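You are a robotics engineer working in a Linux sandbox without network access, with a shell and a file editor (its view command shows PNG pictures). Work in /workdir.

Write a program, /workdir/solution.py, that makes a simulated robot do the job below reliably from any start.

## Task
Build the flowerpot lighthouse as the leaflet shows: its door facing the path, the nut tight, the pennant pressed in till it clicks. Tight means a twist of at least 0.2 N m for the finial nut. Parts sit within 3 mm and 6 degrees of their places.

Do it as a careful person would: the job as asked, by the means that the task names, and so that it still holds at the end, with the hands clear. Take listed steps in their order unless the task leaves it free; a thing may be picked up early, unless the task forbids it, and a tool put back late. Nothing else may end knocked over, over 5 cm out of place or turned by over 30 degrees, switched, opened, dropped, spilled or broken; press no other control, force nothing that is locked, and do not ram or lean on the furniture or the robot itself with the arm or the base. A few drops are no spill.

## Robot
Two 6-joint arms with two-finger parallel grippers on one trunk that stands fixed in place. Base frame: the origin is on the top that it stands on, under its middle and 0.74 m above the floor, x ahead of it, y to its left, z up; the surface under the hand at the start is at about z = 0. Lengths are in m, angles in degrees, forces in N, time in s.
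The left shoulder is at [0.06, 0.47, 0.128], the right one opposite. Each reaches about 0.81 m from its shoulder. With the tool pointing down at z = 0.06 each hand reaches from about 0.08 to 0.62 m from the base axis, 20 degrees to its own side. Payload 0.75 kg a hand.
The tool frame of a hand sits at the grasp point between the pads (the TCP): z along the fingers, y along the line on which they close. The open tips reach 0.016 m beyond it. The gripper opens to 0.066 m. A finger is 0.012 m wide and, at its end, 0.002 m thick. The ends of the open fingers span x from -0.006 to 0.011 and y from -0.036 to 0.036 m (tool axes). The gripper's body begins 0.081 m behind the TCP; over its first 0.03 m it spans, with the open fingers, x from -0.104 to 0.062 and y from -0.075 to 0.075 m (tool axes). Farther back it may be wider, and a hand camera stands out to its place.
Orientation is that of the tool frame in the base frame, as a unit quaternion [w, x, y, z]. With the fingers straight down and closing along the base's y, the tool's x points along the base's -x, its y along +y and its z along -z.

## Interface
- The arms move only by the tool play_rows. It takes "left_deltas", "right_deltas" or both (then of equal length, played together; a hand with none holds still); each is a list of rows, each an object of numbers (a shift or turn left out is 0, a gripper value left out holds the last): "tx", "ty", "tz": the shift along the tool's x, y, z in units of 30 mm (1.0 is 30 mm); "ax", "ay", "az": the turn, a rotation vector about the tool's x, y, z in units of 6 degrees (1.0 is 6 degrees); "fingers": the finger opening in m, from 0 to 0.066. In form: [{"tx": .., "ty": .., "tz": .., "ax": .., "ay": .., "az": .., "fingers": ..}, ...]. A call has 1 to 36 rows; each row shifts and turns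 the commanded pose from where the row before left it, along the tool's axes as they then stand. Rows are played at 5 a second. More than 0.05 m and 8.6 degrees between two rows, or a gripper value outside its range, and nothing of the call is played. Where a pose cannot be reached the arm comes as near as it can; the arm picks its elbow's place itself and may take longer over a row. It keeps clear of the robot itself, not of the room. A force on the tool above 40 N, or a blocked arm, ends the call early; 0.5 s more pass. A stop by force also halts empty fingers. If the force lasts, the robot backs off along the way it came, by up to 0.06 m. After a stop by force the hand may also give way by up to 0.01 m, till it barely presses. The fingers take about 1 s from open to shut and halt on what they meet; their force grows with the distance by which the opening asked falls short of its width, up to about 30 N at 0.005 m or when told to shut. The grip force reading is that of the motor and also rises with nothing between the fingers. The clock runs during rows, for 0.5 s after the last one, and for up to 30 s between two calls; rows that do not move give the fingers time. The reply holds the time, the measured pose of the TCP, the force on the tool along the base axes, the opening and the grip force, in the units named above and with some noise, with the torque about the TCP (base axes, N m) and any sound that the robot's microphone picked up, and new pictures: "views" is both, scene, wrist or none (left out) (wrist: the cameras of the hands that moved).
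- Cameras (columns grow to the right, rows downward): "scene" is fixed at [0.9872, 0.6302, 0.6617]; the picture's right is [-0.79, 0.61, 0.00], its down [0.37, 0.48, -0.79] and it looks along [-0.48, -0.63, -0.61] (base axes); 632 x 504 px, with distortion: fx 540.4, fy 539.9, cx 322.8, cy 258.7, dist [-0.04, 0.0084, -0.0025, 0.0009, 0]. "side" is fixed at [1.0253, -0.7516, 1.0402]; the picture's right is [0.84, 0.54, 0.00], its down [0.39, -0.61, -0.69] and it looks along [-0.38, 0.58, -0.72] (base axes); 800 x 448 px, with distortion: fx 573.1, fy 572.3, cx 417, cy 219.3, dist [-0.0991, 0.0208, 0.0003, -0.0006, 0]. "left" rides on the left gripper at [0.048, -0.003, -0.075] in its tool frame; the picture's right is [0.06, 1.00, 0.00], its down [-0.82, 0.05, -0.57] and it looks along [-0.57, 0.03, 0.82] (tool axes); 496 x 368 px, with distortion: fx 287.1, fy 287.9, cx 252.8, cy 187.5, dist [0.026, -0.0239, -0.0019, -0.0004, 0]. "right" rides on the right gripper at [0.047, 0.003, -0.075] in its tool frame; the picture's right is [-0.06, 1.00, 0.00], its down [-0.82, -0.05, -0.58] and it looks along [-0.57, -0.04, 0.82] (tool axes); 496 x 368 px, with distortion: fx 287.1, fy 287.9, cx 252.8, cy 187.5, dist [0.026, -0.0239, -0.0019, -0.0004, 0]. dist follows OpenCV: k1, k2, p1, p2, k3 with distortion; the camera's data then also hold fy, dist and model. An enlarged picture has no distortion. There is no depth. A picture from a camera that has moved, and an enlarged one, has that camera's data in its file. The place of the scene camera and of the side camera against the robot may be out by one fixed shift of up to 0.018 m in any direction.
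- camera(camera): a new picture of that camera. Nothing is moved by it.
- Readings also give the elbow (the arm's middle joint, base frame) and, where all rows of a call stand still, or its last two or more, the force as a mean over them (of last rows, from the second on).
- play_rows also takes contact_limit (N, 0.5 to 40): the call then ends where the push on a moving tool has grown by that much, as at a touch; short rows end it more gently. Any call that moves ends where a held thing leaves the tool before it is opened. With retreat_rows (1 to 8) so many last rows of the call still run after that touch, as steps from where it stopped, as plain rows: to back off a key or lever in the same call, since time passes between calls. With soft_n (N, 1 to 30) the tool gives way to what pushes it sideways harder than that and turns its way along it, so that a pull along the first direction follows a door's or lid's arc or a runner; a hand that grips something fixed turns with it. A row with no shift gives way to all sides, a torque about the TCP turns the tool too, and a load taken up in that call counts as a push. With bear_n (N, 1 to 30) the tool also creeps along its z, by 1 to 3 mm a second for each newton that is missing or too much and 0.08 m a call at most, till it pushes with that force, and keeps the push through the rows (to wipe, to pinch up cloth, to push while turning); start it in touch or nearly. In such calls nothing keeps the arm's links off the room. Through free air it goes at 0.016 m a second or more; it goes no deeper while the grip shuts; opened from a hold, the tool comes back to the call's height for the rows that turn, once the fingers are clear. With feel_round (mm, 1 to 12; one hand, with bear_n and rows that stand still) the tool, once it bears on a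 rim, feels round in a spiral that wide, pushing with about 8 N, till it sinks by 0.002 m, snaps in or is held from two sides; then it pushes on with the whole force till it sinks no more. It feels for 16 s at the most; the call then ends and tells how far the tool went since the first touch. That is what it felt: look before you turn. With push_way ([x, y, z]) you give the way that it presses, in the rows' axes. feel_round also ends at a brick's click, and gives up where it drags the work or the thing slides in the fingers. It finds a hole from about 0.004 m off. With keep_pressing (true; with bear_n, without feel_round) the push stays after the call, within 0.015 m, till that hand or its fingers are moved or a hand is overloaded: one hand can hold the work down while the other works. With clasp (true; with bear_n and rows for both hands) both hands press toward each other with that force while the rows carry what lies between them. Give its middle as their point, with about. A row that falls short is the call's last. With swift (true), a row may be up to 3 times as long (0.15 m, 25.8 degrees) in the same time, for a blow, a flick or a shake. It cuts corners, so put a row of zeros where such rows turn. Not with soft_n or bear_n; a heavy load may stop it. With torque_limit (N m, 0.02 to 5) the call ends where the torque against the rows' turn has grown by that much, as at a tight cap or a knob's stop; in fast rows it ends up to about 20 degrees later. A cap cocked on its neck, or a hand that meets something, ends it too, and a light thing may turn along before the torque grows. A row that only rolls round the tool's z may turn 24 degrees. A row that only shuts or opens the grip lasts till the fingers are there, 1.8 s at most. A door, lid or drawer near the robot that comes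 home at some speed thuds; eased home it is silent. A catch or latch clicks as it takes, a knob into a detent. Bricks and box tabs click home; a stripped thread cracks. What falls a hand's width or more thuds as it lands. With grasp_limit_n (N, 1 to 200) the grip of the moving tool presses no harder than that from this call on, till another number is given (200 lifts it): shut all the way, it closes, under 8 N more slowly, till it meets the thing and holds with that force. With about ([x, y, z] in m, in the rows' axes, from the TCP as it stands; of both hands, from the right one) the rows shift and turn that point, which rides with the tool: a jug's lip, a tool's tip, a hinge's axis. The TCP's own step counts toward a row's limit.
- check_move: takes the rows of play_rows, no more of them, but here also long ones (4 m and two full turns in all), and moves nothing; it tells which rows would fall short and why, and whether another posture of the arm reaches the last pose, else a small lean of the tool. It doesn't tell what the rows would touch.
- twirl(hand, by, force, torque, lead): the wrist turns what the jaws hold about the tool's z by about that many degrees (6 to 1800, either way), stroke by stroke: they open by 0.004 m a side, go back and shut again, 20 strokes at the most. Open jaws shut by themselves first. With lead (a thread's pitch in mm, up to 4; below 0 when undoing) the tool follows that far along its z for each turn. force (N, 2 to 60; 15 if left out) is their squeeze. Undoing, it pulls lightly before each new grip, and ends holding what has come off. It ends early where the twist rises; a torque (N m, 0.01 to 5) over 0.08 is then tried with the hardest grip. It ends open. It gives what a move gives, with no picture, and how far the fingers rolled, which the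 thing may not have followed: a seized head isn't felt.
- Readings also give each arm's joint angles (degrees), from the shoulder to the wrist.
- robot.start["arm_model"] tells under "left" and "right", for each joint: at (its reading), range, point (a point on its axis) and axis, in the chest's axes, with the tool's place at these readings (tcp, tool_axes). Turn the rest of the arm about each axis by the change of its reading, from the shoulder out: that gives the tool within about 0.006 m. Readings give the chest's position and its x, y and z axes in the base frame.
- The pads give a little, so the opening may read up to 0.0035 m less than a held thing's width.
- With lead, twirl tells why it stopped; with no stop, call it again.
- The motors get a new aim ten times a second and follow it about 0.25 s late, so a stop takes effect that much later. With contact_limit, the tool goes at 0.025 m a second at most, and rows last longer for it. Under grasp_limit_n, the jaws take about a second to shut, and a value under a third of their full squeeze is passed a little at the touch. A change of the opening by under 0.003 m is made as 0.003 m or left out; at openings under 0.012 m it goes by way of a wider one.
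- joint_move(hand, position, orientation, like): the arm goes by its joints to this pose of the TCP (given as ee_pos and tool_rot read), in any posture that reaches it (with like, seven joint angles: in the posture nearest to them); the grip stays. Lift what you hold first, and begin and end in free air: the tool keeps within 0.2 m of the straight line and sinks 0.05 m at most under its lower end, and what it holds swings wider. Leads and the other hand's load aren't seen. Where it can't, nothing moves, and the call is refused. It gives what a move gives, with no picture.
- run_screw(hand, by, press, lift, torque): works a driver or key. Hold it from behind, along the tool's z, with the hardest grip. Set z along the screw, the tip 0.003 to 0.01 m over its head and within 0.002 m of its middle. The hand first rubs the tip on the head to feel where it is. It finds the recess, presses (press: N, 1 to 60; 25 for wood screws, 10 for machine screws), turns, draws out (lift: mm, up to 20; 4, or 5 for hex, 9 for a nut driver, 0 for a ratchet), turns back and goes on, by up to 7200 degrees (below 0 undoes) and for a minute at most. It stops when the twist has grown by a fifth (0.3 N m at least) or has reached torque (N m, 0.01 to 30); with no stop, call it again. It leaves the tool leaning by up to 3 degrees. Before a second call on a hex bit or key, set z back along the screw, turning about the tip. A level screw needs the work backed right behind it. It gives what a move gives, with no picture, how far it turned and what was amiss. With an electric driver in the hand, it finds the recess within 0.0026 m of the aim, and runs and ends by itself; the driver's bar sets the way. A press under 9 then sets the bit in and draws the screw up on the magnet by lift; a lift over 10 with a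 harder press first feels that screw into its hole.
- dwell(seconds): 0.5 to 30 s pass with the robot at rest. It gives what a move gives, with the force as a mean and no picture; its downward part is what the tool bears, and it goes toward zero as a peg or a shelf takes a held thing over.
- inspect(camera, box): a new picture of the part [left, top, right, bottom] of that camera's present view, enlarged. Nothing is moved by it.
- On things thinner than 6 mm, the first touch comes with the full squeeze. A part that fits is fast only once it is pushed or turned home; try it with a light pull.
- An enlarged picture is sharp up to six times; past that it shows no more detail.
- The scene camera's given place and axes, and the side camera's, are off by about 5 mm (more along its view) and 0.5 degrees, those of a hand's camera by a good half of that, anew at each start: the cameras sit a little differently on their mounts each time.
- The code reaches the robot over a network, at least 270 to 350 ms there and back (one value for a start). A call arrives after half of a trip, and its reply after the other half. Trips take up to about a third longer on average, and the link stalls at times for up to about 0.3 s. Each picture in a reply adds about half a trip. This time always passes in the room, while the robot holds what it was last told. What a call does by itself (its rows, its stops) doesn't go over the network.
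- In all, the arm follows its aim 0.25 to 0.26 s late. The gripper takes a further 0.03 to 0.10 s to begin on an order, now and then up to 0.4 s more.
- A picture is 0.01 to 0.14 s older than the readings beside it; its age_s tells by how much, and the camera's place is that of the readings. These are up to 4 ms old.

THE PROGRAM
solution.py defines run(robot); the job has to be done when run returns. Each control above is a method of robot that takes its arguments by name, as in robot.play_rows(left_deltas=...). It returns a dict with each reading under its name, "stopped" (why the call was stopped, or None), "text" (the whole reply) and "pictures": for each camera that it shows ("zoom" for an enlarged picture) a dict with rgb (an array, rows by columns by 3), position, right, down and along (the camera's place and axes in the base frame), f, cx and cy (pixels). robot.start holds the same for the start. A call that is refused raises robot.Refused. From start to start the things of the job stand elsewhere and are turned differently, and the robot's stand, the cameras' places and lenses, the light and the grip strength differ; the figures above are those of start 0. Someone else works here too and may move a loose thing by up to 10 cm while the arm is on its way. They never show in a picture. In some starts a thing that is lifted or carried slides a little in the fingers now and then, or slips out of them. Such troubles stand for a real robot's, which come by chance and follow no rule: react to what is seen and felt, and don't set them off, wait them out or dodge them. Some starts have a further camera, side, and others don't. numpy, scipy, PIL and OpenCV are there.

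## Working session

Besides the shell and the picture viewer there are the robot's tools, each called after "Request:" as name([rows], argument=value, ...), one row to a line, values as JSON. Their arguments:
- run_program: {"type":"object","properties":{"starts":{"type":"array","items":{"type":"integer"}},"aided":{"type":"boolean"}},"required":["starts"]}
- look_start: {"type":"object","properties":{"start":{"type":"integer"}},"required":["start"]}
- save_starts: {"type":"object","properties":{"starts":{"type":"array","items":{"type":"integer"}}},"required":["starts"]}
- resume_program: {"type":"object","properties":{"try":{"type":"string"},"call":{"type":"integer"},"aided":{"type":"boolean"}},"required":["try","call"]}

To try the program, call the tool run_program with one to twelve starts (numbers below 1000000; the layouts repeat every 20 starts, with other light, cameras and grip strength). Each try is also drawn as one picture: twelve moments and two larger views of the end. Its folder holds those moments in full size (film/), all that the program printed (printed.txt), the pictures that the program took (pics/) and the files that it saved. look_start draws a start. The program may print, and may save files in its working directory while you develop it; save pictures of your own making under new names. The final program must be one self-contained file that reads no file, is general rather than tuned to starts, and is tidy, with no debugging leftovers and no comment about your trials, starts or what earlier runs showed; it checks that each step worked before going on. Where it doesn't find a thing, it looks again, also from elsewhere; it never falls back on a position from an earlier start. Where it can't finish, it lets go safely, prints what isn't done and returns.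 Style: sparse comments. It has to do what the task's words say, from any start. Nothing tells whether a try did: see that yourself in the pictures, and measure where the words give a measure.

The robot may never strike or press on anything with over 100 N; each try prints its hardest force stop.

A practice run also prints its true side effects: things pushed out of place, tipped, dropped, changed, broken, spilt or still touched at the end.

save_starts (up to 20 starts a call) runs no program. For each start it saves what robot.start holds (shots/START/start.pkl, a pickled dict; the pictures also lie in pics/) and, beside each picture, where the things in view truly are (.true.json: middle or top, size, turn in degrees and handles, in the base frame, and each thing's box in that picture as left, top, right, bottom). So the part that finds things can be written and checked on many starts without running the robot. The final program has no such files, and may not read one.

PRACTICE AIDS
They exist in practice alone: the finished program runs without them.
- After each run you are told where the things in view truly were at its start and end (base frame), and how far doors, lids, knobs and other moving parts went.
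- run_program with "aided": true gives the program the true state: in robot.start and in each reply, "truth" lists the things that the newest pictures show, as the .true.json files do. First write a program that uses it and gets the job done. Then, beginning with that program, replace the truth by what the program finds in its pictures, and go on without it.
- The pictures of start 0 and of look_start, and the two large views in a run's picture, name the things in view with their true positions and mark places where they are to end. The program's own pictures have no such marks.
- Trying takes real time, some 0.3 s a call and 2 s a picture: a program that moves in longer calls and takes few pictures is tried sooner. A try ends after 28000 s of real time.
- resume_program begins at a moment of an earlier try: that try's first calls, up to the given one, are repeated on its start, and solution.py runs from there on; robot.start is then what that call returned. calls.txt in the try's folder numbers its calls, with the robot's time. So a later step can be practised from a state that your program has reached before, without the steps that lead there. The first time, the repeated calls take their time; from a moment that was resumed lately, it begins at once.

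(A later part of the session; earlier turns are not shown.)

```bash
cd /workdir && cat src/c_vision.py
```

```text
# ---------------------------------------------------------------- fitting shapes to pictures

PAINTS = {  # log brightness, red against blue, green against both; then their spreads
    "table": (5.1, -0.24, 0.02, 0.28, 0.16, 0.04), "wood": (5.1, 0.39, 0.11, 0.26, 0.11, 0.045),
    "green": (4.7, 0.19, 0.65, 0.3, 0.11, 0.08), "pine": (4.05, 0, 0.68, 0.3, 0.18, 0.17),
    "clay": (5.05, 0.62, -0.15, 0.25, 0.14, 0.07), "white": (5.1, 0.07, 0.02, 0.35, 0.11, 0.04),
    "red": (4.45, 1.02, -1, 0.38, 0.24, 0.25), "cream": (5.05, 0.3, 0.12, 0.38, 0.17, 0.045),
    "black": (4.0, 0.06, 0, 0.5, 0.16, 0.05), "yellow": (4.55, 1.4, 0.8, 0.41, 0.5, 0.35),
    "birch": (4.8, 0.29, 0.01, 0.36, 0.18, 0.05), "blue": (4.65, -0.82, -0.14, 0.28, 0.25, 0.07),
    "brass": (4.75, 0.8, 0.35, 0.48, 0.36, 0.16), "brown": (4.65, 0.53, 0.01, 0.35, 0.14, 0.05),
}
LAYER = {paint: 8 + k for k, paint in enumerate(PAINTS)}


@functools.cache
def likeness():
    """For every colour, at six bits a channel, how likely each paint is."""
    r, g, b = np.log(np.indices((64, 64, 64), np.float32).reshape(3, -1) * 4 + 11.5)
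    tone = np.c_[(r + g + b) / 3, r - b, 2 * g - r - b]
    odds = np.array([(1 + np.sum(((tone - p[:3]) / p[3:]) ** 2, 1) / 8) ** -5.5 / np.prod(p[3:]) ** 0.5
                     for p in np.float32(list(PAINTS.values()))])
    return (255 * np.sqrt(odds / (odds.max(0) + 0.02))).astype(np.uint8)


class Frame:
    """The pose of a camera, of a hand or, with a shape, of a thing; it rides along with its parent."""

    def __init__(self, at, shape=None, name="", parent=None):
        self.shape, self.name, self.parent = shape, name, parent
        self.pose = at

    @property
    def pose(self):
        return self.parent.pose @ self.local if self.parent else self.local

    @pose.setter
    def pose(self, at):
        self.local = inv(self.parent.pose) @ at if self.parent else np.array(at)

    @property
    def middle(self):
        return carry(self.pose, self.shape.middle) if self.shape else self.pose[:3, 3]

    def ride(self, parent):
        at, self.parent = self.pose, parent
        self.pose = at

    def lineage(self):
        return [self] + (self.parent.lineage() if self.parent else [])

    def distance(self, points):
        at = self.pose
        return self.shape.distance((points - at[:3, 3]) @ at[:3, :3])


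def covariance(sigma, axes=np.eye(3), lever=np.zeros(3)):
    """The covariance of a frame's nudge, from standard deviations along some axes at a point away from its origin."""
    T = np.block([[axes, np.cross(lever, axes.T).T], [np.zeros((3, 3)), axes]]) * sigma
    return T @ T.T


def camera_pose(picture):
    axes = np.c_[picture["right"], picture["down"], picture["along"]]
    return pose(Rotation.from_matrix(axes).as_matrix(), picture["position"])


class View:
    """An undistorted picture, its camera's frame and the things that are known to stand in the way."""

    def __init__(self, picture, camera, screens=()):
        self.camera, self.screens = camera, list(screens)
        self.f = np.array([picture["f"], picture.get("fy", picture["f"])])
        self.c = np.array([picture["cx"], picture["cy"]])
        self.rgb = np.ascontiguousarray(picture["rgb"])
        if picture.get("dist") is not None:
            K = np.array([[self.f[0], 0, self.c[0]], [0, self.f[1], self.c[1]], [0, 0, 1]])
            self.rgb = cv2.undistort(self.rgb, K, np.array(picture["dist"], float))
        self.size = np.array(self.rgb.shape[1::-1])
        self.cache = {}

    def frozen(self):
        """This view, no longer tied to the arms."""
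        self.screens = [Frame(screen.pose, screen.shape) for screen in self.screens]
        self.camera = Frame(self.camera.pose) if self.camera.parent else self.camera
        return self

    @property
    def eye(self):
        return self.camera.pose[:3, 3]

    def local(self, points):
        return (points - self.eye) @ self.camera.pose[:3, :3]

    def project(self, points):
        p = self.local(points)
        return p[..., :2] / np.maximum(p[..., 2:], 1e-3) * self.f + self.c

    def ray(self, pixel):
        return unit(self.camera.pose[:3, :3] @ np.r_[(pixel - self.c) / self.f, 1])

    def on_level(self, pixel, z):
        ray = self.ray(pixel)
        return self.eye + ray * (z - self.eye[2]) / ray[2]

    def shows(self, points, margin=3):
        u = self.project(points)
        return ((u > margin) & (u < self.size - 1 - margin)).all(-1) & (self.local(points)[..., 2] > 0.02)

    def pixel(self, point):
        """The width of a pixel at that point."""
        return max(self.local(point)[2], 0.04) / self.f[0]

    def tone(self):
        """Log brightness and two colour differences, so that an edge counts alike in light and shade."""
        if "tone" not in self.cache:
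            rgb = cv2.GaussianBlur(self.rgb.astype(np.float32), (0, 0), 0.8)
            rgb += 0.25 * rgb.mean() + 5
            mix = np.array([[0.3, 0.45, 0.25], [0.8, -0.8, 0], [0.35, 0.35, -0.7]], np.float32)
            self.cache["tone"] = cv2.transform(np.log(rgb, out=rgb), mix)
        return self.cache["tone"]

    def layers(self, level):
        """Edge strength in eight directions and the likeness to each paint, shrunk by 2 ** level."""
        if level not in self.cache:
            if level == 0:
                maps = np.empty((8 + len(PAINTS), *self.size[::-1]), np.uint8)
                for top in range(0, self.size[1], 128):
                    band, skip = slice(max(top - 3, 0), top + 131), min(top, 3)
                    maps[:, top:top + 128] = self.band_layers(band)[:, skip:skip + 128]
            else:
                maps = np.array([cv2.pyrDown(cv2.dilate(m, np.ones((3, 3))) if k < 8 else m)
                                 for k, m in enumerate(self.layers(level - 1))])
            self.cache[level] = maps
        return self.cache[level]

    def band_layers(self, band):
        gx, gy = (cv2.Sobel(self.tone()[band], cv2.CV_32F, *d, scale=1 / 8) for d in ((1, 0), (0, 1)))
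        xx, xy, yy = (cv2.transform(a * b, np.ones((1, 3))) for a, b in ((gx, gx), (gx, gy), (gy, gy)))
        power = xx + yy + 1e-9
        strength = 255 * power / (power + self.faint() ** 2)
        c2, s2 = (xx - yy) / power, 2 * xy / power
        edges = [(strength * np.maximum(c2 * float(np.cos(a)) + s2 * float(np.sin(a)), 0)).astype(np.uint8)
                 for a in np.arange(8) * np.pi / 4]
        colour = (cv2.GaussianBlur(self.rgb[band], (0, 0), 0.8) >> 2) @ np.array([4096, 64, 1], np.int32)
        return np.array(edges + [table[colour] for table in likeness()])

    def read(self, level, layer, x, y):
        maps = self.layers(level)
        x, y = ((u / 2 ** level + 0.5).astype(np.int32).clip(0, n - 1) for u, n in zip((x, y), maps.shape[:0:-1]))
        return maps[layer, y, x] / np.float32(255)

    def nearby(self, level, layer, points, radius):
        """The most that a layer shows round each point."""
        width = 2 * int(radius / self.pixel(points.mean(0)) / 2 ** level + 0.5) + 1
        most = cv2.dilate(self.layers(level)[layer], np.ones((width, width)))
        x, y = (self.project(points) / 2 ** level + 0.5).astype(int).clip(0, np.array(most.shape[::-1]) - 1).T
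        return most[y, x] / 255

    def faint(self):
        """The step in tone per pixel that just stands out from the grain."""
        if "faint" not in self.cache:
            grain = np.median(norm(np.diff(self.tone()[::4], axis=1), axis=2))
            self.cache["faint"] = float(0.012 + 2.5 * grain)
        return self.cache["faint"]

    def unhidden(self, points, things, own=None):
        keep = self.shows(points)
        for thing in list(things) + self.screens:
            k = np.flatnonzero(keep)
            ray, to = unit(points[k] - self.eye), thing.middle - self.eye
            k = k[to @ to - (ray @ to) ** 2 < thing.shape.size ** 2]
            if len(k):
                back = inv(thing.pose)
                depth = 0.3 * MM if thing is own else -0.2 * MM
                keep[k] = ~thing.shape.hides(carry(back, points[k]), carry(back, self.eye), depth)
        return keep

    def outline(self, thing, others=(), count=260):
        """Points on the visible edges of a thing, and the edges' normals in the picture."""
        if not self.shows(thing.middle, -thing.shape.size / self.pixel(thing.middle)):
            return np.zeros((0, 3)), np.zeros((0, 2))
        pitch = max(3 * self.pixel(thing.middle), thing.shape.size * 16 / count)
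        points, tangents = thing.shape.outline(carry(inv(thing.pose), self.eye), pitch)
        points, tangents = carry(thing.pose, points), tangents @ thing.pose[:3, :3].T
        keep = self.unhidden(points, [thing] + [o for o in others if o is not thing], thing)
        keep &= np.abs(np.sum(tangents * unit(points - self.eye), 1)) < 0.97
        points, tangents = points[keep], tangents[keep]
        along = unit(self.project(points + tangents * 1e-4) - self.project(points))
        return points, along[:, ::-1] * [1, -1]

    def painted(self, thing, others=(), count=60):
        """Points on the visible faces of a thing, and the layers of their paints."""
        points, normals, paints = thing.shape.skin(thing.shape.size / 8)
        points, normals = carry(thing.pose, points), normals @ thing.pose[:3, :3].T
        facing = np.sum(normals * unit(self.eye - points), 1) * np.isin(paints, list(PAINTS))
        k = np.flatnonzero(facing > np.arange(len(points)) * 0.618 % 1 * max(facing.clip(0).sum() / count, 1))
        k = k[self.unhidden(points[k], [thing] + [o for o in others if o is not thing], thing)]
        return points[k], np.array([LAYER[paint] for paint in paints[k]], int)

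    def cues(self, thing, others=(), count=120):
        """Points of a thing, and the layers that should be bright where they fall."""
        (edges, normals), (faces, paints) = self.outline(thing, others, count), self.painted(thing, others, count / 3)
        ways = np.round(np.arctan2(normals[:, 1], normals[:, 0]) * 8 / np.pi).astype(int) % 8
        return np.vstack([edges, faces]), np.r_[ways, paints]

    def find_edges(self, points, normals, reach):
        """For each point the offset in pixels of the likeliest edge along its normal, and how clear that is."""
        steps = np.arange(-np.ceil(reach) - 2, np.ceil(reach) + 3)
        line = self.project(points)[:, None] + normals[:, None] * steps[:, None]
        across = normals[:, None, ::-1] * [1.3, -1.3]
        tone = sum(cv2.remap(self.tone(), (line + k * across).astype(np.float32), None, cv2.INTER_LINEAR,
                             borderMode=cv2.BORDER_REPLICATE) for k in (-1, 0, 1)) / 3
        slope = norm(tone[:, 2:] - tone[:, :-2], axis=2) / 2
        before, mid, after, steps = slope[:, :-2], slope[:, 1:-1], slope[:, 2:], steps[2:-2]
        clear = mid ** 2 / (mid ** 2 + self.faint() ** 2) * ((mid >= before) & (mid > after))
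        best = np.arange(len(points)), np.argmax(clear * mid ** 0.25 * np.exp(-(steps / reach) ** 2), 1)
        fine = (after - before)[best] / (2 * (2 * mid - before - after)[best].clip(1e-6))
        return steps[best[1]] + fine.clip(-0.5, 0.5), clear[best]

    def pull(self, points, normals):
        """How fast each point moves along its normal in the picture as it moves in space."""
        p = self.local(points)
        n = normals * self.f / p[:, 2:]
        return np.c_[n, -np.sum(n * p[:, :2], 1) / p[:, 2]] @ self.camera.pose[:3, :3].T


def sway(frame, thing, view):
    """1 where moving the frame moves the thing in the view, -1 where it moves the camera, else 0."""
    return (frame in thing.lineage()) - (frame in view.camera.lineage())


def fit(things, views, free, others=(), reaches=(6, 4, 3, 2), means=None):
    """Moves the free frames (frame: spread or covariance of its prior) till the things lie on the views' edges."""
    slot = {frame: slice(6 * k, 6 * k + 6) for k, frame in enumerate(free)}
    means = {frame: frame.local for frame in free} | (means or {})
    prior = block_diag(*[inv(s if s.ndim == 2 else covariance(s)) for s in free.values()])
    for reach in reaches:
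        rows, offsets, weights = [np.zeros((0, len(prior)))], [[]], [[]]
        for view, thing in itertools.product(views, things):
            signs = {f: sway(f, thing, view) for f in free}
            if not any(signs.values()):
                continue
            points, normals = view.outline(thing, [*things, *others])
            if len(points) < 6:
                continue
            offset, clear = view.find_edges(points, normals, reach)
            pull, row = view.pull(points, normals), np.zeros((len(points), len(prior)))
            if norm(ray := thing.middle - view.eye) > max(10 * thing.shape.size, 0.5):
                pull -= np.outer(pull @ unit(ray), unit(ray))  # the size of a far thing says little of its distance
            for frame, sign in signs.items():
                if sign:
                    row[:, slot[frame]] = sign * np.c_[pull, np.cross(points - frame.pose[:3, 3], pull)]
            noise = 0.5 + (0.15 * MM / view.pixel(thing.middle)) ** 2
            rows.append(row)
            offsets.append(offset)
            weights.append(clear / noise / (1 + len(points) / 60))
        J, offset, weight = np.vstack(rows), np.concatenate(offsets), np.concatenate(weights)
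        home = np.concatenate([gap(f.pose, f.parent.pose @ means[f] if f.parent else means[f]) for f in free])
        step = np.zeros(len(prior))
        for scale in reach * np.array([1, 0.6, 0.4, 0.3]) + 0.3:
            w = weight / (1 + ((offset - J @ step) / scale) ** 2) ** 2
            H = J.T @ (J * w[:, None]) + prior
            step = np.linalg.solve(H, J.T @ (w * offset) + prior @ home)
        for frame in sorted(free, key=lambda f: -len(f.lineage())):
            frame.pose = nudged(frame.pose, step[slot[frame]])
    doubt = inv(H)
    return {frame: doubt[s, s] for frame, s in slot.items()}


def match(things, views, others=()):
    """The share of some things' visible edges that the views bear out, and how many points of them were in view."""
    hits = [np.zeros(0)]
    for thing, view in itertools.product(things, views):
        points, normals = view.outline(thing, others)
        if len(points):
            offset, clear = view.find_edges(points, normals, 3)
            hits.append(clear * np.exp(-(offset / (1.2 + 0.25 * MM / view.pixel(thing.middle))) ** 2))
    hits = np.concatenate(hits)
    return hits.sum() / (len(hits) + 10), len(hits)


def borne_out(things, views, others=()):
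    """Like the match, but what is hidden gets the benefit of the doubt."""
    share, count = match(things, views, others)
    return share + 5 / (count + 10)


def support(thing, views, others=()):
    """Grows with every edge of a thing that is borne out, and shrinks with every one that is not."""
    share, count = match([thing], views, others)
    return (share - 0.35) * count


def tint(thing, views, others=()):
    """How well the colours of a thing's visible faces are borne out."""
    if thing.shape.clear:
        return 0.7
    seen = [np.array([0.5])]
    for view in views:
        points, layers = view.painted(thing, others)
        seen.append(view.read(0, layers, *view.project(points).T))
    return np.concatenate(seen).mean()


def find_door(pot, views, others):
    """Turns the large pot's pose to where its blue door is seen, or else can hide; tells whether it was seen."""
    ring = (rz(np.arange(360) * DEG) @ DOOR_MIDLINE.T).transpose(0, 2, 1).reshape(-1, 3)
    points, normals = carry(pot.pose, ring), unit(unit(ring * [1, 1, 0]) + 0.23 * UP) @ pot.pose[:3, :3].T
    votes, weight = np.zeros(len(ring)), np.full(len(ring), 0.1)
    for view in views:
        w = (np.sum(normals * unit(view.eye - points), 1) - 0.25).clip(0) * MM / view.pixel(pot.middle)
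        w *= view.unhidden(points, [t for t in others if t is not pot])
        x, y = view.project(points).round().clip(0, view.size - 1).astype(int).T
        red, _, blue = np.log(view.rgb[y, x] + 10.0).T
        votes, weight = votes + w * np.clip((blue - red - 0.35) / 0.25, -1, 1), weight + w
    profile = votes.reshape(360, -1).sum(1) / weight.reshape(360, -1).sum(1)
    apart = np.abs(wrap(np.subtract.outer(*[np.arange(360) * DEG] * 2)))
    score = np.clip((16.5 * DEG - apart) / (2 * DEG), 0, 1) @ profile / 31
    seen = score.max() > 0.35
    turn = np.argmax(score if seen else score + 0.1 * np.cos(apart) @ profile / 100 - 0.1 * apart[0]) * DEG
    say("   door", round(score.max(), 2), round(wrap(turn) / DEG))  # DEV
    pot.pose = pot.pose @ pose(rz(turn))
    return seen


def find_flag(pennant, views, others):
    """Turns the pennant's pose to where most of its flag's edges are seen."""
    rest = [thing for thing in others if thing is not pennant]
    pennant.pose = max(pennant.pose @ pose(rz(np.arange(-180, 180, 4) * DEG)),
                       key=lambda at: support(Frame(at, pennant.shape), views, rest))
    fit([pennant], views, {pennant: spread(0.2, 0.2) * [1, 1, 1, 1, 1, 20]}, others, (3, 2))
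    say("   flag", yaw_of(pennant.local) / DEG)  # DEV


def hunt(frame, things, views, sigma, others=(), tries=600):
    """A coarse random search for the pose of one frame, a thing's or a camera's."""
    centre, sets = frame.middle, []
    for view in views:
        moving = [t for t in things if sway(frame, t, view)]
        found = [view.cues(t, [*things, *others]) for t in moving]
        if sum(len(p) for p, _ in found) > 5:
            points, layers = (np.concatenate(x) for x in zip(*found))
            k = RNG.permutation(len(points))[:300]
            pull = [view.pull(points[k], np.tile(axis, (len(k), 1))) for axis in np.eye(2)]
            J = np.array([np.c_[g, np.cross(points[k] - centre, g)] for g in pull]) * sway(frame, moving[0], view)
            sets.append((view, view.project(points[k]).T, (J * sigma).astype(np.float32), layers[k]))
    if not sets:
        return
    cloud = RNG.normal(size=(3 * tries, 6)).astype(np.float32)
    cloud[0], width = 0, 0.4
    while True:
        score, blur = -0.004 * np.sum(cloud ** 2, 1), 0
        for view, u, J, layers in sets:
            jitter = width * np.sqrt(np.mean(J ** 2) * 6)
            level, blur = int(np.clip(np.log2(jitter / 1.2), 0, 4)), max(blur, jitter)
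            seen = view.read(level, layers, u[0] + cloud @ J[0].T, u[1] + cloud @ J[1].T)
            score += seen.sum(1) / sum(len(s[3]) for s in sets)
        best = cloud[np.argsort(-score)[:tries // 25]]
        if blur < 1.2:
            break
        width *= 0.6
        cloud = np.vstack([best, best[RNG.integers(len(best), size=tries)]
                           + (RNG.normal(size=(tries, 6)) * width).astype(np.float32)])
    step = best[0] * sigma
    frame.pose = shifted(turned_about(frame.pose, rot(step[3:]), centre), step[:3])


def locate(frame, things, views, sigma, others=(), rounds=2, enough=0.75):
    """Searches for one frame's pose and fits it; keeps the best of some rounds and tells how well that matches."""
    start, best = frame.local, (-1, frame.local)
    for k in range(rounds + 1):
        frame.local = start
        if k:
            hunt(frame, things, views, sigma, others)
        fit(things, views, {frame: sigma * 1.5}, others, means={frame: start})
        scores, counts = np.array([match([t], [v for v in views if sway(frame, t, v)], [*things, *others])
                                   for t in things]).T
        best = max(best, (scores @ counts / (counts.sum() + 1e-9), frame.local), key=lambda b: b[0])
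        if best[0] > enough:
            break
    frame.local = best[1]
    return best[0]


# ---------------------------------------------------------------- searching the table

UPS = {  # the directions in a thing that can point up when it is at rest
    "hut": [UP, (1, 0, 0), (0, 1, 0), (-13, 0, -16), (1, 0, 3), (0, 1, 3)],
    "pennant": [UP] + [(-0.2, y, z) for y in (-1, 1) for z in (-0.3, 0, 0.3)],
} | dict.fromkeys(FIXTURES := ("base", "board", "leaflet", "rack"), [UP])
TWO_ENDED, DISCS = ("spacer", "bead", "tube"), ("saucer", "roof")
FLAT = np.array([1, 1, 0.02, 0.01, 0.01, 1])
SURE = 0.56


def resting(name):
    tilts = np.array((0, 20, 90) if name in TWO_ENDED else (0, 20, 75, 105, 180)) * DEG
    for up in UPS.get(name, ry(tilts) @ UP):
        up = unit(np.array(up, float))
        count = 24 if name in UPS else 1 if abs(up[2]) > 0.99 else 8 if up[2] > 0.5 else 16
        yield from rz(np.arange(count) * 2 * np.pi / count) @ swing(up, UP)


def lowest(shape, R):
    """Where a shape's origin is when it rests, so turned, on a floor with its middle over the origin."""
    return -R @ shape.middle * [1, 1, 0] - UP * (shape.skin(shape.size / 8)[0] @ R[2]).min()


def find_top(disc, views, others):
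    """Tells by its inner edges which way up a disc lies, since its outline is much the same either way."""
    rest, both = [t for t in others if t is not disc], [Frame(at, disc.shape) for at in (disc.pose, flipped(disc))]
    for way in both:
        locate(way, [way], views, spread(2, 2), rest)
    say("   top", disc.name, [(round(tilt_of(t.pose) / DEG), round(support(t, views, rest))) for t in both])  # DEV
    if support(both[1], views, rest) > 1.05 * support(both[0], views, rest) > 0:
        disc.pose = both[1].pose


def flipped(thing):
    return thing.pose @ turned_about(np.eye(4), ry(np.pi), thing.shape.middle)


def floor_under(points, things):
    z = np.zeros(len(points))
    for thing in things:
        if thing.name in ("board", "rack", "base"):
            low, high = thing.shape.solids[0].box
            local = carry(inv(thing.pose), points)[:, :2]
            z[((local > low[:2]) & (local < high[:2])).all(1)] = thing.pose[2, 3] + high[2]
    return z


def lay_flat(thing, others):
    """Sets a thing that seems to stand upright squarely on its floor; tells whether it did."""
    floor = floor_under(thing.middle[None], [t for t in others if t is not thing and thing.name != "board"])[0]
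    if upright := tilt_of(thing.pose) < 5 * DEG and abs(thing.pose[2, 3] - floor) < 7 * MM:
        thing.pose = pose(rz(yaw_of(thing.pose)), (*thing.pose[:2, 3], floor))
    return upright


def quality(thing, views, others=()):
    edges, count = match([thing] + [t for t in others if t.parent is thing], views, others)
    return edges ** 0.6 * tint(thing, views, others) ** 0.4 * count / (count + 8)


def search(name, views, area, others=()):
    """The likeliest poses of a thing that rests somewhere in an area, as (quality, frame), the best first."""
    shape = SHAPES[name]
    step, skin = max(shape.size / 10, 2.5 * MM), shape.skin(shape.size / 8)
    levels = [int(np.clip(np.log2(step / view.pixel(np.array([0.5, 0, 0]))) + 0.3, 0, 5)) for view in views]
    spots = grid(*area, step)
    spots[:, 2] = floor_under(spots, others)
    middles = spots + UP * min(np.ptp(shape.box, axis=0).min() / 2, 0.02)
    misleads = len(views) == 1 and shape.size < 0.035  # from one side, a pattern can pass for a small part
    solid = [t for t in others if t.name not in ("board", "rack") and (t.name != "clutter" or misleads)]
    seen = np.array([view.unhidden(middles, solid) for view in views])
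    keep = seen.any(0) & ((spots[:, 2] == 0) | (name not in ("base", "board", "leaflet")))
    if not shape.clear:
        paints = [LAYER[p] for p in PAINTS if np.mean(skin[2] == p) > 0.14]
        near = [[view.nearby(level, paint, middles, radius) for paint in paints]
                for radius in (shape.size / 4, shape.size) for view, level in zip(views, levels)]
        inner, outer = np.reshape(near, (2, len(views), len(paints), -1)) > 0.55
        keep &= (inner.any(1) | ~seen).all(0) & (outer & seen[:, None]).any(0).all(0)
    for thing in solid:
        keep &= thing.distance(middles) > 3 * MM
    cells, hits = (spots[:, :2] // 0.12) @ [100, 1], []
    for cell, R in itertools.product(np.unique(cells[keep]), list(resting(name))):
        k = np.flatnonzero(keep & (cells == cell))
        offset = lowest(shape, R)
        sample, score = Frame(pose(R, spots[k].mean(0) + offset), shape), 0
        for view, level, visible in zip(views, levels, seen):
            points, layers = view.cues(sample, (), 70)
            u = view.project(spots[k] + offset + R @ shape.middle)
            du = view.project(points) - view.project(sample.middle)
            share = view.read(level, layers, u[:, :1] + du[:, 0], u[:, 1:] + du[:, 1]).sum(1) / (len(du) + 3)
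            score = score + np.where(visible[k], share, 0.45)
        hits.append((score.max(), pose(R, spots[k[score.argmax()]] + offset)))
    sigma, found, begun = spread(step / MM * 0.7, 8) * (FLAT if name in FIXTURES else 1), [], []
    for _, at in sorted(hits, key=lambda h: -h[0]):
        thing = Frame(at, shape, name)
        if sum(norm(thing.middle - middle) < shape.size * 0.7 for middle in begun) < 4:
            begun.append(thing.middle)
            hunt(thing, [thing], views, sigma, others, 300)
            fit([thing], views, {thing: sigma}, others)
            if name in TWO_ENDED and thing.pose[2, 2] < 0:
                thing.pose = flipped(thing)
            found.append((quality(thing, views, others), thing))
            if len(found) >= (8 if max(f[0] for f in found) > SURE + 0.06 else 20):
                break
    return sorted(found, key=lambda f: -f[0])
```

```bash
cd /workdir && cat src/b_shapes.py src/e_room.py
```

```text
def turned(paint, *rows, at=(0, 0, 0)):
    return Lathe([(*row, paint)[:3] for row in rows], at)


def pot(height, rim, top, paint, rim_paint):
    band = top + 4 * (rim - 1.8 - top) / (height - 9.6)
    ledge = (rim - 2.35, 12) if paint == rim_paint else (rim - 1.8, 9.6)  # in one colour its inner edge is not seen
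    return Shape(turned("clay", (rim - 5, 0), (rim, 0, rim_paint), (rim, 9.6, rim_paint), (*ledge, paint),
                        (band, height - 4), (top, height), (4.6, height), (4.6, height - 4), (top - 3, height - 4)))


DOOR_MIDLINE = np.array([(0, -38.6 + (z - 9.6) * 0.227, z) for z in range(15, 35, 3)]) * MM
FITTINGS = np.array([(0, 0, 22), (-69.5, -18.5, 22), (71, 1, 22), (71, -25, 22)]) * MM
PLATE_RIM = np.array([(x, y, z) for x in range(-100, 101, 10) for y in range(-72, 73, 9) for z in (4, 20)
                      if abs(x) == 100 or abs(y) == 72]) * MM
SHAPES = {
    "base": Shape(brick((-100, 100), (-72, 72), (0, 22), "green"),
                  turned("steel", (0, 22), (3.9, 22), (3.9, 229.2), (3.1, 230), (0, 230)),
                  *[turned("cream", (0, 0), (3, 0), (3, 8.2), (2, 9.2), (0, 9.2), at=(71, y, 22)) for y in (1, -25)],
                  marks=[oval(-69.5, -18.5, 22, 5.4, 5.4), oval(-1, -46.4, 22, 10, 3.9),
                         oval(1.2, -55.7, 22, 10, 3.9), oval(-1, -65.1, 22, 10, 3.9)]),
    "large": pot(62, 40, 26.4, "white", "black"),
    "medium": pot(54, 35, 22.9, "red", "red"),
    "small": pot(46, 30, 19.3, "white", "white"),
    "spacer": Shape(turned("cream", (6.1, 0), (9.5, 0), (9.5, 38), (6.1, 38), (4.6, 36.5), (4.6, 1.5))),
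    "saucer": Shape(turned("black", (4.6, 0), (29, 0), (29, 13.5), (25.1, 13.5), (25.1, 4.5), (4.6, 4.5))),
    "bead": Shape(turned("yellow", (6.1, 0), (9, 0), (11.4, 5), (11.4, 17), (9, 22), (6.1, 22), (4.6, 20.5),
                         (4.6, 1.5))),
    "tube": Shape(turned("brass", (16, 0), (19.2, 0), (19.2, 3, "glass"), (19.2, 29), (19.2, 32), (16, 32, "glass")),
                  clear=True),
    "roof": Shape(turned("red", (4.6, 0), (15, 0), (15, 3), (25, 3), (25, 11), (4.6, 17.2))),
    "tree": Shape(turned("pine", (0, 0, "cream"), (3.9, 0, "cream"), (3.9, 10, "brown"), (4.8, 10, "brown"),
                         (4.8, 17), (9.7, 17), (13, 20), (13, 30), (9.1, 38.7), (10.5, 39), (1, 62), (0, 62))),
    "nut": Shape(turned("brass", (4.5, 0), (12.9, 0), (12.9, 11), (8, 11), (8, 26), (5.4, 26), (4.2, 24.8),
                        (4.2, 1))),
    "pennant": Shape(turned("brass", (0, 0), (2.9, 0), (3.9, 1), (3.9, 11), (6.5, 11), (6.5, 22), (2.7, 25),
                            (2.7, 48), (0, 48)),
                     Block([(x, y, z) for x, z in ((2.7, 31), (2.7, 47), (29, 39)) for y in (-0.6, 0.6)], "blue")),
    "hut": Shape(brick((-16, 16), (-24.5, 24.5), (0, 26), "birch"),
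                 Block([(x, y, z) for x, z in ((-16, 26), (16, 26), (0, 39)) for y in (-24.7, 24.7)], "blue")),
    "board": Shape(brick((-120, 120), (-140, 140), (0, 8), "wood")),
    "leaflet": Shape(*[Block([(x, y, z) for x in (-half, half) for y, z in side], "white") for half, side in (
        (209, ((-95, 0), (-90, 0), (55, 265))), (209, ((-90, 0), (96, 0), (96, 1))),
        (150, ((-60, 0), (50, 0), (10, 150))))]),
    "rack": Shape(brick((-62, 62), (-12, 12), (0, 15), "brown"), marks=[oval(x, 0, 15, 5, 5) for x in (-45.5, 45.5)]),
}


def finger(side):
    blade = ((-1.4, 0, 16), (-1.4, 1, 16), (8.2, 0, 16), (8.2, 1, 16), (-26.7, 7.2, -56), (-26.7, 26.5, -56),
             (-20.7, 24.3, -39), (19, 6.4, -36.2), (19, 24.3, -36.2), (19, 7.2, -60), (19, 26.5, -60))
    lobe = [(x, y, z) for x, z in ((19, -36), (27, -43), (30.5, -50), (27, -58), (10, -60)) for y in (7.2, 26.5)]
    foot = list(itertools.product((-18, 18), (7.2, 24.5), (-79, -60)))
    return Shape(*[Block(np.array(corners) * (1, side, 1), "black") for corners in (blade, lobe, foot)])


def prism(outline, half_width):
    return Block([(x, y, z) for x, z in outline for y in (-half_width, half_width)], "black")


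FINGERS = {side: finger(side) for side in (-1, 1)}
PALM = Shape(brick((-18, 18), (-76, 76), (-103, -79)), brick((-31, 27), (-22, 22), (-140, -90)),
             prism(((-102, -102), (-112, -127), (-76, -146), (-64, -122)), 22),
             prism(((-76, -146), (-64, -118), (-31, -112), (-31, -142)), 18),
             prism(((40, -81), (50, -71), (64, -80), (55, -95), (27, -90)), 12),
             brick((-27, 27), (-30, 30), (-225, -140)))
LINKS = {1: Shape(brick((-22, 22), (-32, 32), (-25, 270)), brick((-22, 85), (-32, 32), (270, 325))),
         2: Shape(brick((-24, 24), (-32, 32), (0, 200))), 3: Shape(brick((-24, 24), (-30, 30), (0, 110)))}


# ---------------------------------------------------------------- the room

LEVER = np.array([0.6, 0.6, 0.45, 0.2, 0.25, 0.1])
WARY = {"hand": 15 * MM, "finger": 15 * MM, "arm": 20 * MM, "leaflet": 10 * MM, "board": -1.2 * MM}


def patch(link, points, margin):
    middle = (points.min(0) + points.max(0)) / 2
    return link, points, margin, middle, (norm(points - middle, axis=1) + margin).max()


@functools.cache
def arm_patches(opening):
    """Groups of points on the arm: their link, how far each is to stay from things, and a ball round them."""
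    patches = [patch(k, shape.skin(20 * MM)[0], 10 * MM) for k, shape in LINKS.items()]
    points = np.vstack([PALM.skin(9 * MM)[0], *(solid.corners for solid in PALM.solids)])
    patches += [patch(5, points[pick], 3 * MM) for pick in (points[:, 2] < -0.15, (points[:, 2] >= -0.15)
                & (points[:, 0] < -0.03), (points[:, 2] >= -0.15) & (points[:, 0] >= -0.03))]
    for side, shape in FINGERS.items():
        points = np.vstack([shape.skin(4 * MM)[0], shape.solids[0].corners])
        patches.append(patch(5, points + (0, side * opening / 2, 0), np.maximum(-points[:, 2] * 0.035, 0)))
    return patches


class Obstacles:
    """The table and some things as they stand now."""

    def __init__(self, things):
        self.shapes, self.back = [t.shape for t in things], inv(np.array([t.pose for t in things]))
        self.boxes, self.wary = np.array([s.box for s in self.shapes]), [WARY.get(t.name, 0) for t in things]

    def clearance(self, arm, q, opening, load=None, plenty=12 * MM, too_little=-1):
        """How far the arm and its load stay from everything; exact only between too little and plenty."""
        links, patches = arm.chain.links(q), arm_patches(round(opening, 3))
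        if load is not None:
            patches = [*patches, patch(5, carry(load.local, load.shape.skin(6 * MM)[0]), 0)]
        middles, radii = np.array([carry(links[p[0]], p[3]) for p in patches]), np.array([p[4] for p in patches])
        least = plenty
        for i in np.flatnonzero(middles[:, 2] - radii < plenty):
            link, points, margin = patches[i][:3]
            least = min(least, (points @ links[link][2, :3] + links[link][2, 3] - margin).min() - WARY["board"])
        local = middles @ self.back[:, :3, :3].transpose(0, 2, 1) + self.back[:, None, :3, 3]
        bound = norm(local - local.clip(self.boxes[:, :1], self.boxes[:, 1:]), axis=2) - radii - np.c_[self.wary]
        for k, i in zip(*np.unravel_index(np.argsort(bound, None), bound.shape)):
            if bound[k, i] > least or least < too_little:
                break
            link, points, margin = patches[i][:3]
            points, margin = carry(self.back[k] @ links[link], points), np.broadcast_to(margin, len(points))
            near = norm(points - points.clip(*self.boxes[k]), axis=1) < max(least, 0) + margin + self.wary[k] + MM
            if near.any():
                least = min(least, (self.shapes[k].distance(points[near]) - margin[near]).min() - self.wary[k])
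        return least


class Room:
    """The fixed cameras, the things on the table and both arms."""

    def __init__(self, robot):
        self.link, self.things, self.lost, self.doubted = Link(robot), [], [], None
        self.arms = self.link.arms = [Arm(self.link, name) for name in ("left", "right")]
        self.lenses = {name: robot.start["pictures"][name] for name in ("scene", "side")
                       if name in robot.start["pictures"]}
        self.cameras = {name: Frame(camera_pose(lens)) for name, lens in self.lenses.items()}

    def named(self, *names):
        return [thing for thing in self.things if thing.name in names]

    @property
    def base(self):
        return next(thing for thing in self.things + self.lost if thing.name == "base")

    @property
    def landmarks(self):
        return [t for t in self.things if t.name not in ("leaflet", "clutter", "tube")]

    def bodies(self, but=None):
        return [frame for arm in self.arms if arm is not but for frame in arm.body]

    # ------------------------------------------------------------ seeing

    def pixels(self, name, points):
        """Where points lie in a fixed camera's own picture, and how far away they are."""
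        lens, p = self.lenses[name], carry(inv(self.cameras[name].pose), points)
        u = p[..., :2] / p[..., 2:]
        bulge = 1 + lens["dist"][0] * np.sum(u * u, -1, keepdims=True)
        return u * bulge * lens["f"] + (lens["cx"], lens["cy"]), p[..., 2]

    def enlarge(self, name, centre, share):
        size = np.array(self.lenses[name]["rgb"].shape[1::-1])
        half = size * share / 2
        centre = np.clip(centre, half, size - half)
        box = np.r_[centre - half, centre + half].round().astype(int).tolist()
        return self.link.call("inspect", camera=name, box=box)["pictures"]["zoom"]

    def zoom(self, name, point, radius):
        lens, (centre, distance) = self.lenses[name], self.pixels(name, point)
        share = np.clip(2 * radius / distance * lens["f"] / len(lens["rgb"]), 1 / 6, 1)
        return View(self.enlarge(name, centre, share), self.cameras[name], self.bodies())

    def panorama(self, name):
        """The whole work area, stitched from enlarged pictures."""
        whole = View(self.link.call("camera", camera=name)["pictures"][name], self.cameras[name])
        area = grid((0.22, 0.74), (-0.52, 0.53), 0.02)
        u, distance = self.pixels(name, np.vstack([area, area + UP * 0.06]))
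        u = u[((u > 0) & (u < whole.size)).all(1)]
        scale = np.clip(np.median(distance) / whole.f[0] / (0.6 * MM), 2, 5)
        low, span = u.min(0), np.ptp(u, axis=0)
        count = np.ceil(span * scale / whole.size / 0.95).astype(int)
        f, c = whole.f[0] * scale, (whole.c - low + 15) * scale

        def pasted(rgb, own_f, own_c):
            shape = ((span + 30) * scale).astype(int).tolist()
            return cv2.warpAffine(rgb, np.c_[np.diag(f / own_f), c - f / own_f * own_c], shape)

        rgb = pasted(whole.rgb, whole.f, whole.c)
        for k in np.ndindex(*count):
            centre = low + (np.array(k) + 0.5) / count * span
            if (np.abs(u - centre) < span / count / 2).all(1).sum() > 8:
                tile = View(self.enlarge(name, centre, 1 / scale), None)
                new = pasted(np.dstack([tile.rgb, np.full(tile.size[::-1], 255, np.uint8)]), tile.f, tile.c)
                inside = new[..., 3] == 255
                gain = np.median((rgb[inside][::9, 1] + 1.0) / (new[inside][::9, 1] + 1.0))
                rgb[inside] = np.minimum(new[inside][:, :3] * gain, 255)
        return View({"rgb": rgb, "f": f, "cx": c[0], "cy": c[1]}, self.cameras[name], self.bodies())

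    def watch(self, point, radius=0.05):
        return [self.zoom(name, point, radius) for name in self.cameras]

    def family(self, thing):
        return [t for t in self.things if thing in t.lineage()]

    def observe(self, arm, point, loose, radius=0.06):
        """Fits the hand and some things (thing: spread) to fresh pictures of a point, and gives the pictures."""
        views = self.watch(point, radius) + [arm.view()]
        seen = [*{*loose, *self.landmarks}, *arm.fingers.values()]
        means, best = {frame: frame.local for frame in (arm.hand, *loose)}, (-1,)
        for scale in (1, 3, 7):
            for thing, sigma in loose.items():
                own = views[-1:] if thing is arm.held else views[:-1] if scale < 5 else views
                locate(thing, self.family(thing), own, sigma * scale, self.things, enough=0.68)
            locate(arm.hand, seen, views, spread(2, 0.7), self.things, 1, 0.6)
            free = {arm.hand: spread(2, 0.7)} | {thing: sigma * scale for thing, sigma in loose.items()}
            doubt = fit(seen, views, free, self.things, (4, 3, 2), means)[arm.hand]
            scores = {thing: borne_out(self.family(thing), views, self.things) for thing in loose}
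            if min(scores.values()) > best[0]:
                best = min(scores.values()), scores, doubt, {frame: frame.local for frame in means}
            for frame in means:
                frame.local = means[frame]
            if best[0] > 0.55:
                break
        least, scores, doubt, poses = best
        for frame in poses if least > 0.42 else ():
            frame.local = poses[frame]
        LOG(self, "observe%d" % scale, arm, views, loose, scores, gap(means[arm.hand], arm.hand.local))  # DEV
        if least <= 0.42:
            self.doubted = min(scores, key=scores.get)
            raise Trouble(f"the {self.doubted.name} is not where it should be")
        arm.sighted(doubt)
        return views

    # ------------------------------------------------------------ keeping clear

    def obstacles(self, arm, skip=(), other_arm=True):
        others = self.things + self.bodies(arm) * other_arm
        return Obstacles([thing for thing in others if thing not in skip and thing is not arm.held])

    def route(self, arm, goal, opening, margin):
        """Postures that lead to the goal along clear straight lines in the joints."""
        obstacles = self.obstacles(arm)
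        ends = [(arm.chain.tool(q), obstacles.clearance(arm, q, opening, arm.held, margin + 2 * MM))
                for q in (arm.q, goal)]

        def clear(q):
            M = arm.chain.tool(q)
            need = min(margin, *(c - 2 * MM + 0.15 * norm(gap(M, E)[:3]) for E, c in ends))
            return obstacles.clearance(arm, q, opening, arm.held, need + MM, need) > need

        def open_way(i, j):
            if (i, j) not in known:
                steps = arm.sweep(nodes[i], nodes[j], 18 * MM)
                known[i, j] = all(clear(steps[k]) for k in RNG.permutation(len(steps)))
            return known[i, j]

        nodes, known = [arm.q, goal], {}
        for batch in range(6):
            for _ in range(12 * bool(batch)):
                M = arm.chain.tool(arm.q + (goal - arm.q) * RNG.choice([0, 1, RNG.random()]))
                back = unit((arm.shoulder - M[:3, 3]) * [1, 1, 0])
                M = shifted(M, UP * RNG.uniform(0.03, max(0.33 - M[2, 3], 0.08)) + back * RNG.uniform(0, 0.04 * batch)
                            + RNG.normal(size=3) * 0.01 * batch)
                if (q := arm.solve(M)) is not None and clear(q):
                    nodes.append(q)
            ways = [(0, *via, 1) for n in range(3) for via in itertools.permutations(range(2, len(nodes)), n)]
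            ways.sort(key=lambda w: sum(0.15 + norm((nodes[i] - nodes[j]) * LEVER) for i, j in zip(w, w[1:])))
            for way in ways:
                legs = list(zip(way, way[1:]))
                if all(known.get(leg, True) for leg in legs) and all(open_way(*leg) for leg in legs):
                    return [nodes[i] for i in way]
        raise Trouble(f"no clear way for the {arm.name} arm")

    def travel(self, arm, goal, opening=None, margin=0.025):
        if goal is None:
            raise Trouble(f"the {arm.name} arm does not reach")
        arm.chain = Chain(arm.sign, arm.errors)
        way = self.route(arm, goal, max(arm.opening, opening or 0), margin)
        arm.follow([q for a, b in zip(way, way[1:]) for q in arm.sweep(a, b) + [b]], opening)

    def park(self, arm):
        goal = arm.solve(leaning(arm.shoulder * [1, 1, 0] + [0.27, 0, 0.25], 0, 10 * DEG))
        if np.abs(goal - arm.q).max() > 5 * DEG:
            self.travel(arm, goal)
        if arm.adrift:
            arm.anchor()

    def make_way(self, arm):
        self.park(self.arms[arm is self.arms[0]])
```

```bash
cd /workdir && ls runs/042_start1001/film runs/042_start1001/dbg | head -120 | tr '\n' ' '; grep -n "^\[5[3-9][0-9] " runs/042_start1001/log.txt | cut -c1-200
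```

```text
runs/042_start1001/dbg: 0022_survey0.jpg 0022_survey1.jpg 0026_learn.jpg 0028_fingers.jpg 0030_fingers.jpg 0032_learn.jpg 0034_fingers.jpg 0036_fingers.jpg 0038_learn.jpg 0040_learn.jpg 0043_learn.jpg 0045_fingers.jpg 0047_fingers.jpg 0049_learn.jpg 0051_fingers.jpg 0053_fingers.jpg 0055_learn.jpg 0057_learn.jpg 0067_observe1.jpg 0085_observe1.jpg 0091_observe1.jpg 0100_observe1.jpg 0111_observe1.jpg 0115_observe1.jpg 0121_observe1.jpg 0125_alarm.jpg 0127_find.jpg 0132_observe1.jpg 0141_observe1.jpg 0151_observe1.jpg 0155_observe1.jpg 0161_observe1.jpg 0173_observe1.jpg 0181_observe1.jpg 0186_observe1.jpg 0190_observe1.jpg 0198_observe1.jpg 0205_observe1.jpg 0215_observe1.jpg 0225_observe1.jpg 0230_observe1.jpg 0237_observe1.jpg 0244_observe1.jpg 0248_observe1.jpg 0256_observe1.jpg 0266_observe1.jpg 0275_observe1.jpg 0286_observe1.jpg 0290_observe1.jpg 0298_observe1.jpg 0307_observe1.jpg 0315_observe1.jpg 0326_observe1.jpg 0330_observe1.jpg 0338_observe1.jpg 0347_observe1.jpg 0355_observe1.jpg 0360_observe1.jpg 0364_observe1.jpg 0372_observe1.jpg 0382_observe7.jpg 0391_observe1.jpg 0398_observe1.jpg 0402_observe1.jpg 0410_observe1.jpg 0412_alarm.jpg 0414_find.jpg 0421_observe1.jpg 0429_observe1.jpg 0435_observe1.jpg 0439_observe1.jpg 0447_observe1.jpg 0451_observe1.jpg 0459_observe1.jpg 0461_alarm.jpg 0463_find.jpg 0470_observe1.jpg 0479_observe1.jpg 0490_observe1.jpg 0498_observe1.jpg 0502_observe1.jpg 0511_observe1.jpg 0513_alarm.jpg 0515_find.jpg 0522_observe1.jpg 0533_observe1.jpg 0541_observe1.jpg 0545_observe1.jpg 0553_observe1.jpg 0555_alarm.jpg 0557_find.jpg 0564_observe1.jpg 0572_observe1.jpg 0580_observe1.jpg 0584_observe1.jpg 0592_observe1.jpg 0598_observe1.jpg 0610_observe1.jpg 0618_observe1.jpg 0625_observe1.jpg 0635_observe1.jpg 0645_observe1.jpg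 0655_observe1.jpg 0663_observe1.jpg 0671_observe1.jpg 0678_observe1.jpg 0686_observe1.jpg 0696_observe1.jpg 0705_observe1.jpg 0712_observe1.jpg 0716_observe1.jpg 0720_observe1.jpg 0724_observe1.jpg 0728_observe1.jpg 0733_observe1.jpg 0740_observe1.jpg 0744_observe1.jpg 0748_observe1.jpg 0752_observe1.jpg 225:[533 951s]    observe1 left {'roof': 0.79, 'base': 0.77} moved [ 0.3 -0.1  0.3 -0.1 -0.2 -0. ]
226:[533 951s]    seen [ 1.6 -1.2 21.1] 0.6595685399415463 [-0.5  0.2 -1. ]
227:[541 963s]    observe1 left {'roof': 0.78, 'base': 0.73} moved [-0.5 -0.  -0.5  0.1  0.2 -0. ]
228:[541 963s]    seen [ 0.1 -0.4  3.4] 0.32522086127509525 [ 2.3 -1.7  0.8]
229:[545 968s]    observe1 left {'roof': 0.78, 'base': 0.7} moved [ 0.3  0.2  0.1 -0.  -0.   0. ]
230:[545 968s]    seen [-0.7 -1.4 -8.8] 0.4317140149402835 [-2.3  1.7 -1.4]
231:[547 976s]    seat [ 0.1 -0.  -0.2] [ 0.5 -0.8 -1. ]
232:[553 982s]    observe1 left {'roof': 0.86, 'base': 0.67} moved [-0.5  0.   0.  -0.   0.   0. ]
233:[553 982s]    left at [ 0.   0.1 -0.7] 0.2642823635507015
234:[553 982s] DONE roof [ 0.   0.1 -0.7] 0.21526532230796389 0.7495927446046255
235:[553 982s] == checkpoint roof
236:[555 982s]    ALARM nut 0.69 0.28 89
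237:[557 982s]    find nut 0.8 [463.8 376.8  21. ] 0 was [463.8 376.8  21. ] []
238:[559 982s] PLAN nut left 0.6 lean 40 0 10.0 180 90 [433.8   7.9 222.5]
239:[564 998s]    observe1 left {'nut': 0.74} moved [ 0.3  0.  -0.1  0.1 -0.   0.2]
240:[566 1005s]    at grasp [-0.8  0.4  0.1 -0.1  0.1  0.1] [-0.5  0.4  0. ]
241:[567 1007s]    shut 23.8 26.0 [-0.8 -0.1  0. ] 16.4
242:[572 1017s]    observe1 left {'nut': 0.77, 'base': 0.78} moved [-0.1 -0.1  0.1 -0.   0.1  0.1]
243:[572 1017s]    seen [ 0.2 -1.1 24.3] 0.5256429963540754 [ 0.7 -0.6 -1.1]
244:[580 1029s]    observe1 left {'nut': 0.76, 'base': 0.75} moved [0.1 0.3 0.  0.  0.  0. ]
245:[580 1029s]    seen [-0.6  0.2  3.8] 0.4164549486804148 [ 0.7 -0.6 -0.9]
246:[584 1034s]    observe1 left {'nut': 0.76, 'base': 0.66} moved [ 0.2 -0.1  0.1 -0.1 -0.   0. ]
247:[584 1034s]    seen [-0.7 -0.1 -2.4] 0.394306737702943 [ 2.1 -1.8  3.6]
248:[586 1048s]    first stroke 40 -90
249:[586 1048s]    seat [-1.6 -0.2  6.6] [-1.6  2.  -2.8]
250:[592 1055s]    observe1 left {'nut': 0.77, 'base': 0.68} moved [-0.7 -0.1  0.1  0.1 -0.2  0.2]
251:[592 1055s]    left at [-0.8  0.1  5.7] 0.28366637360345603
252:[592 1055s] WIND left 56 0 10.0 -110
253:[598 1069s]    observe1 left {'base': 0.73, 'nut': 0.78} moved [-0.5  0.4  0.1 -0.1 -0.2  0.1]
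```

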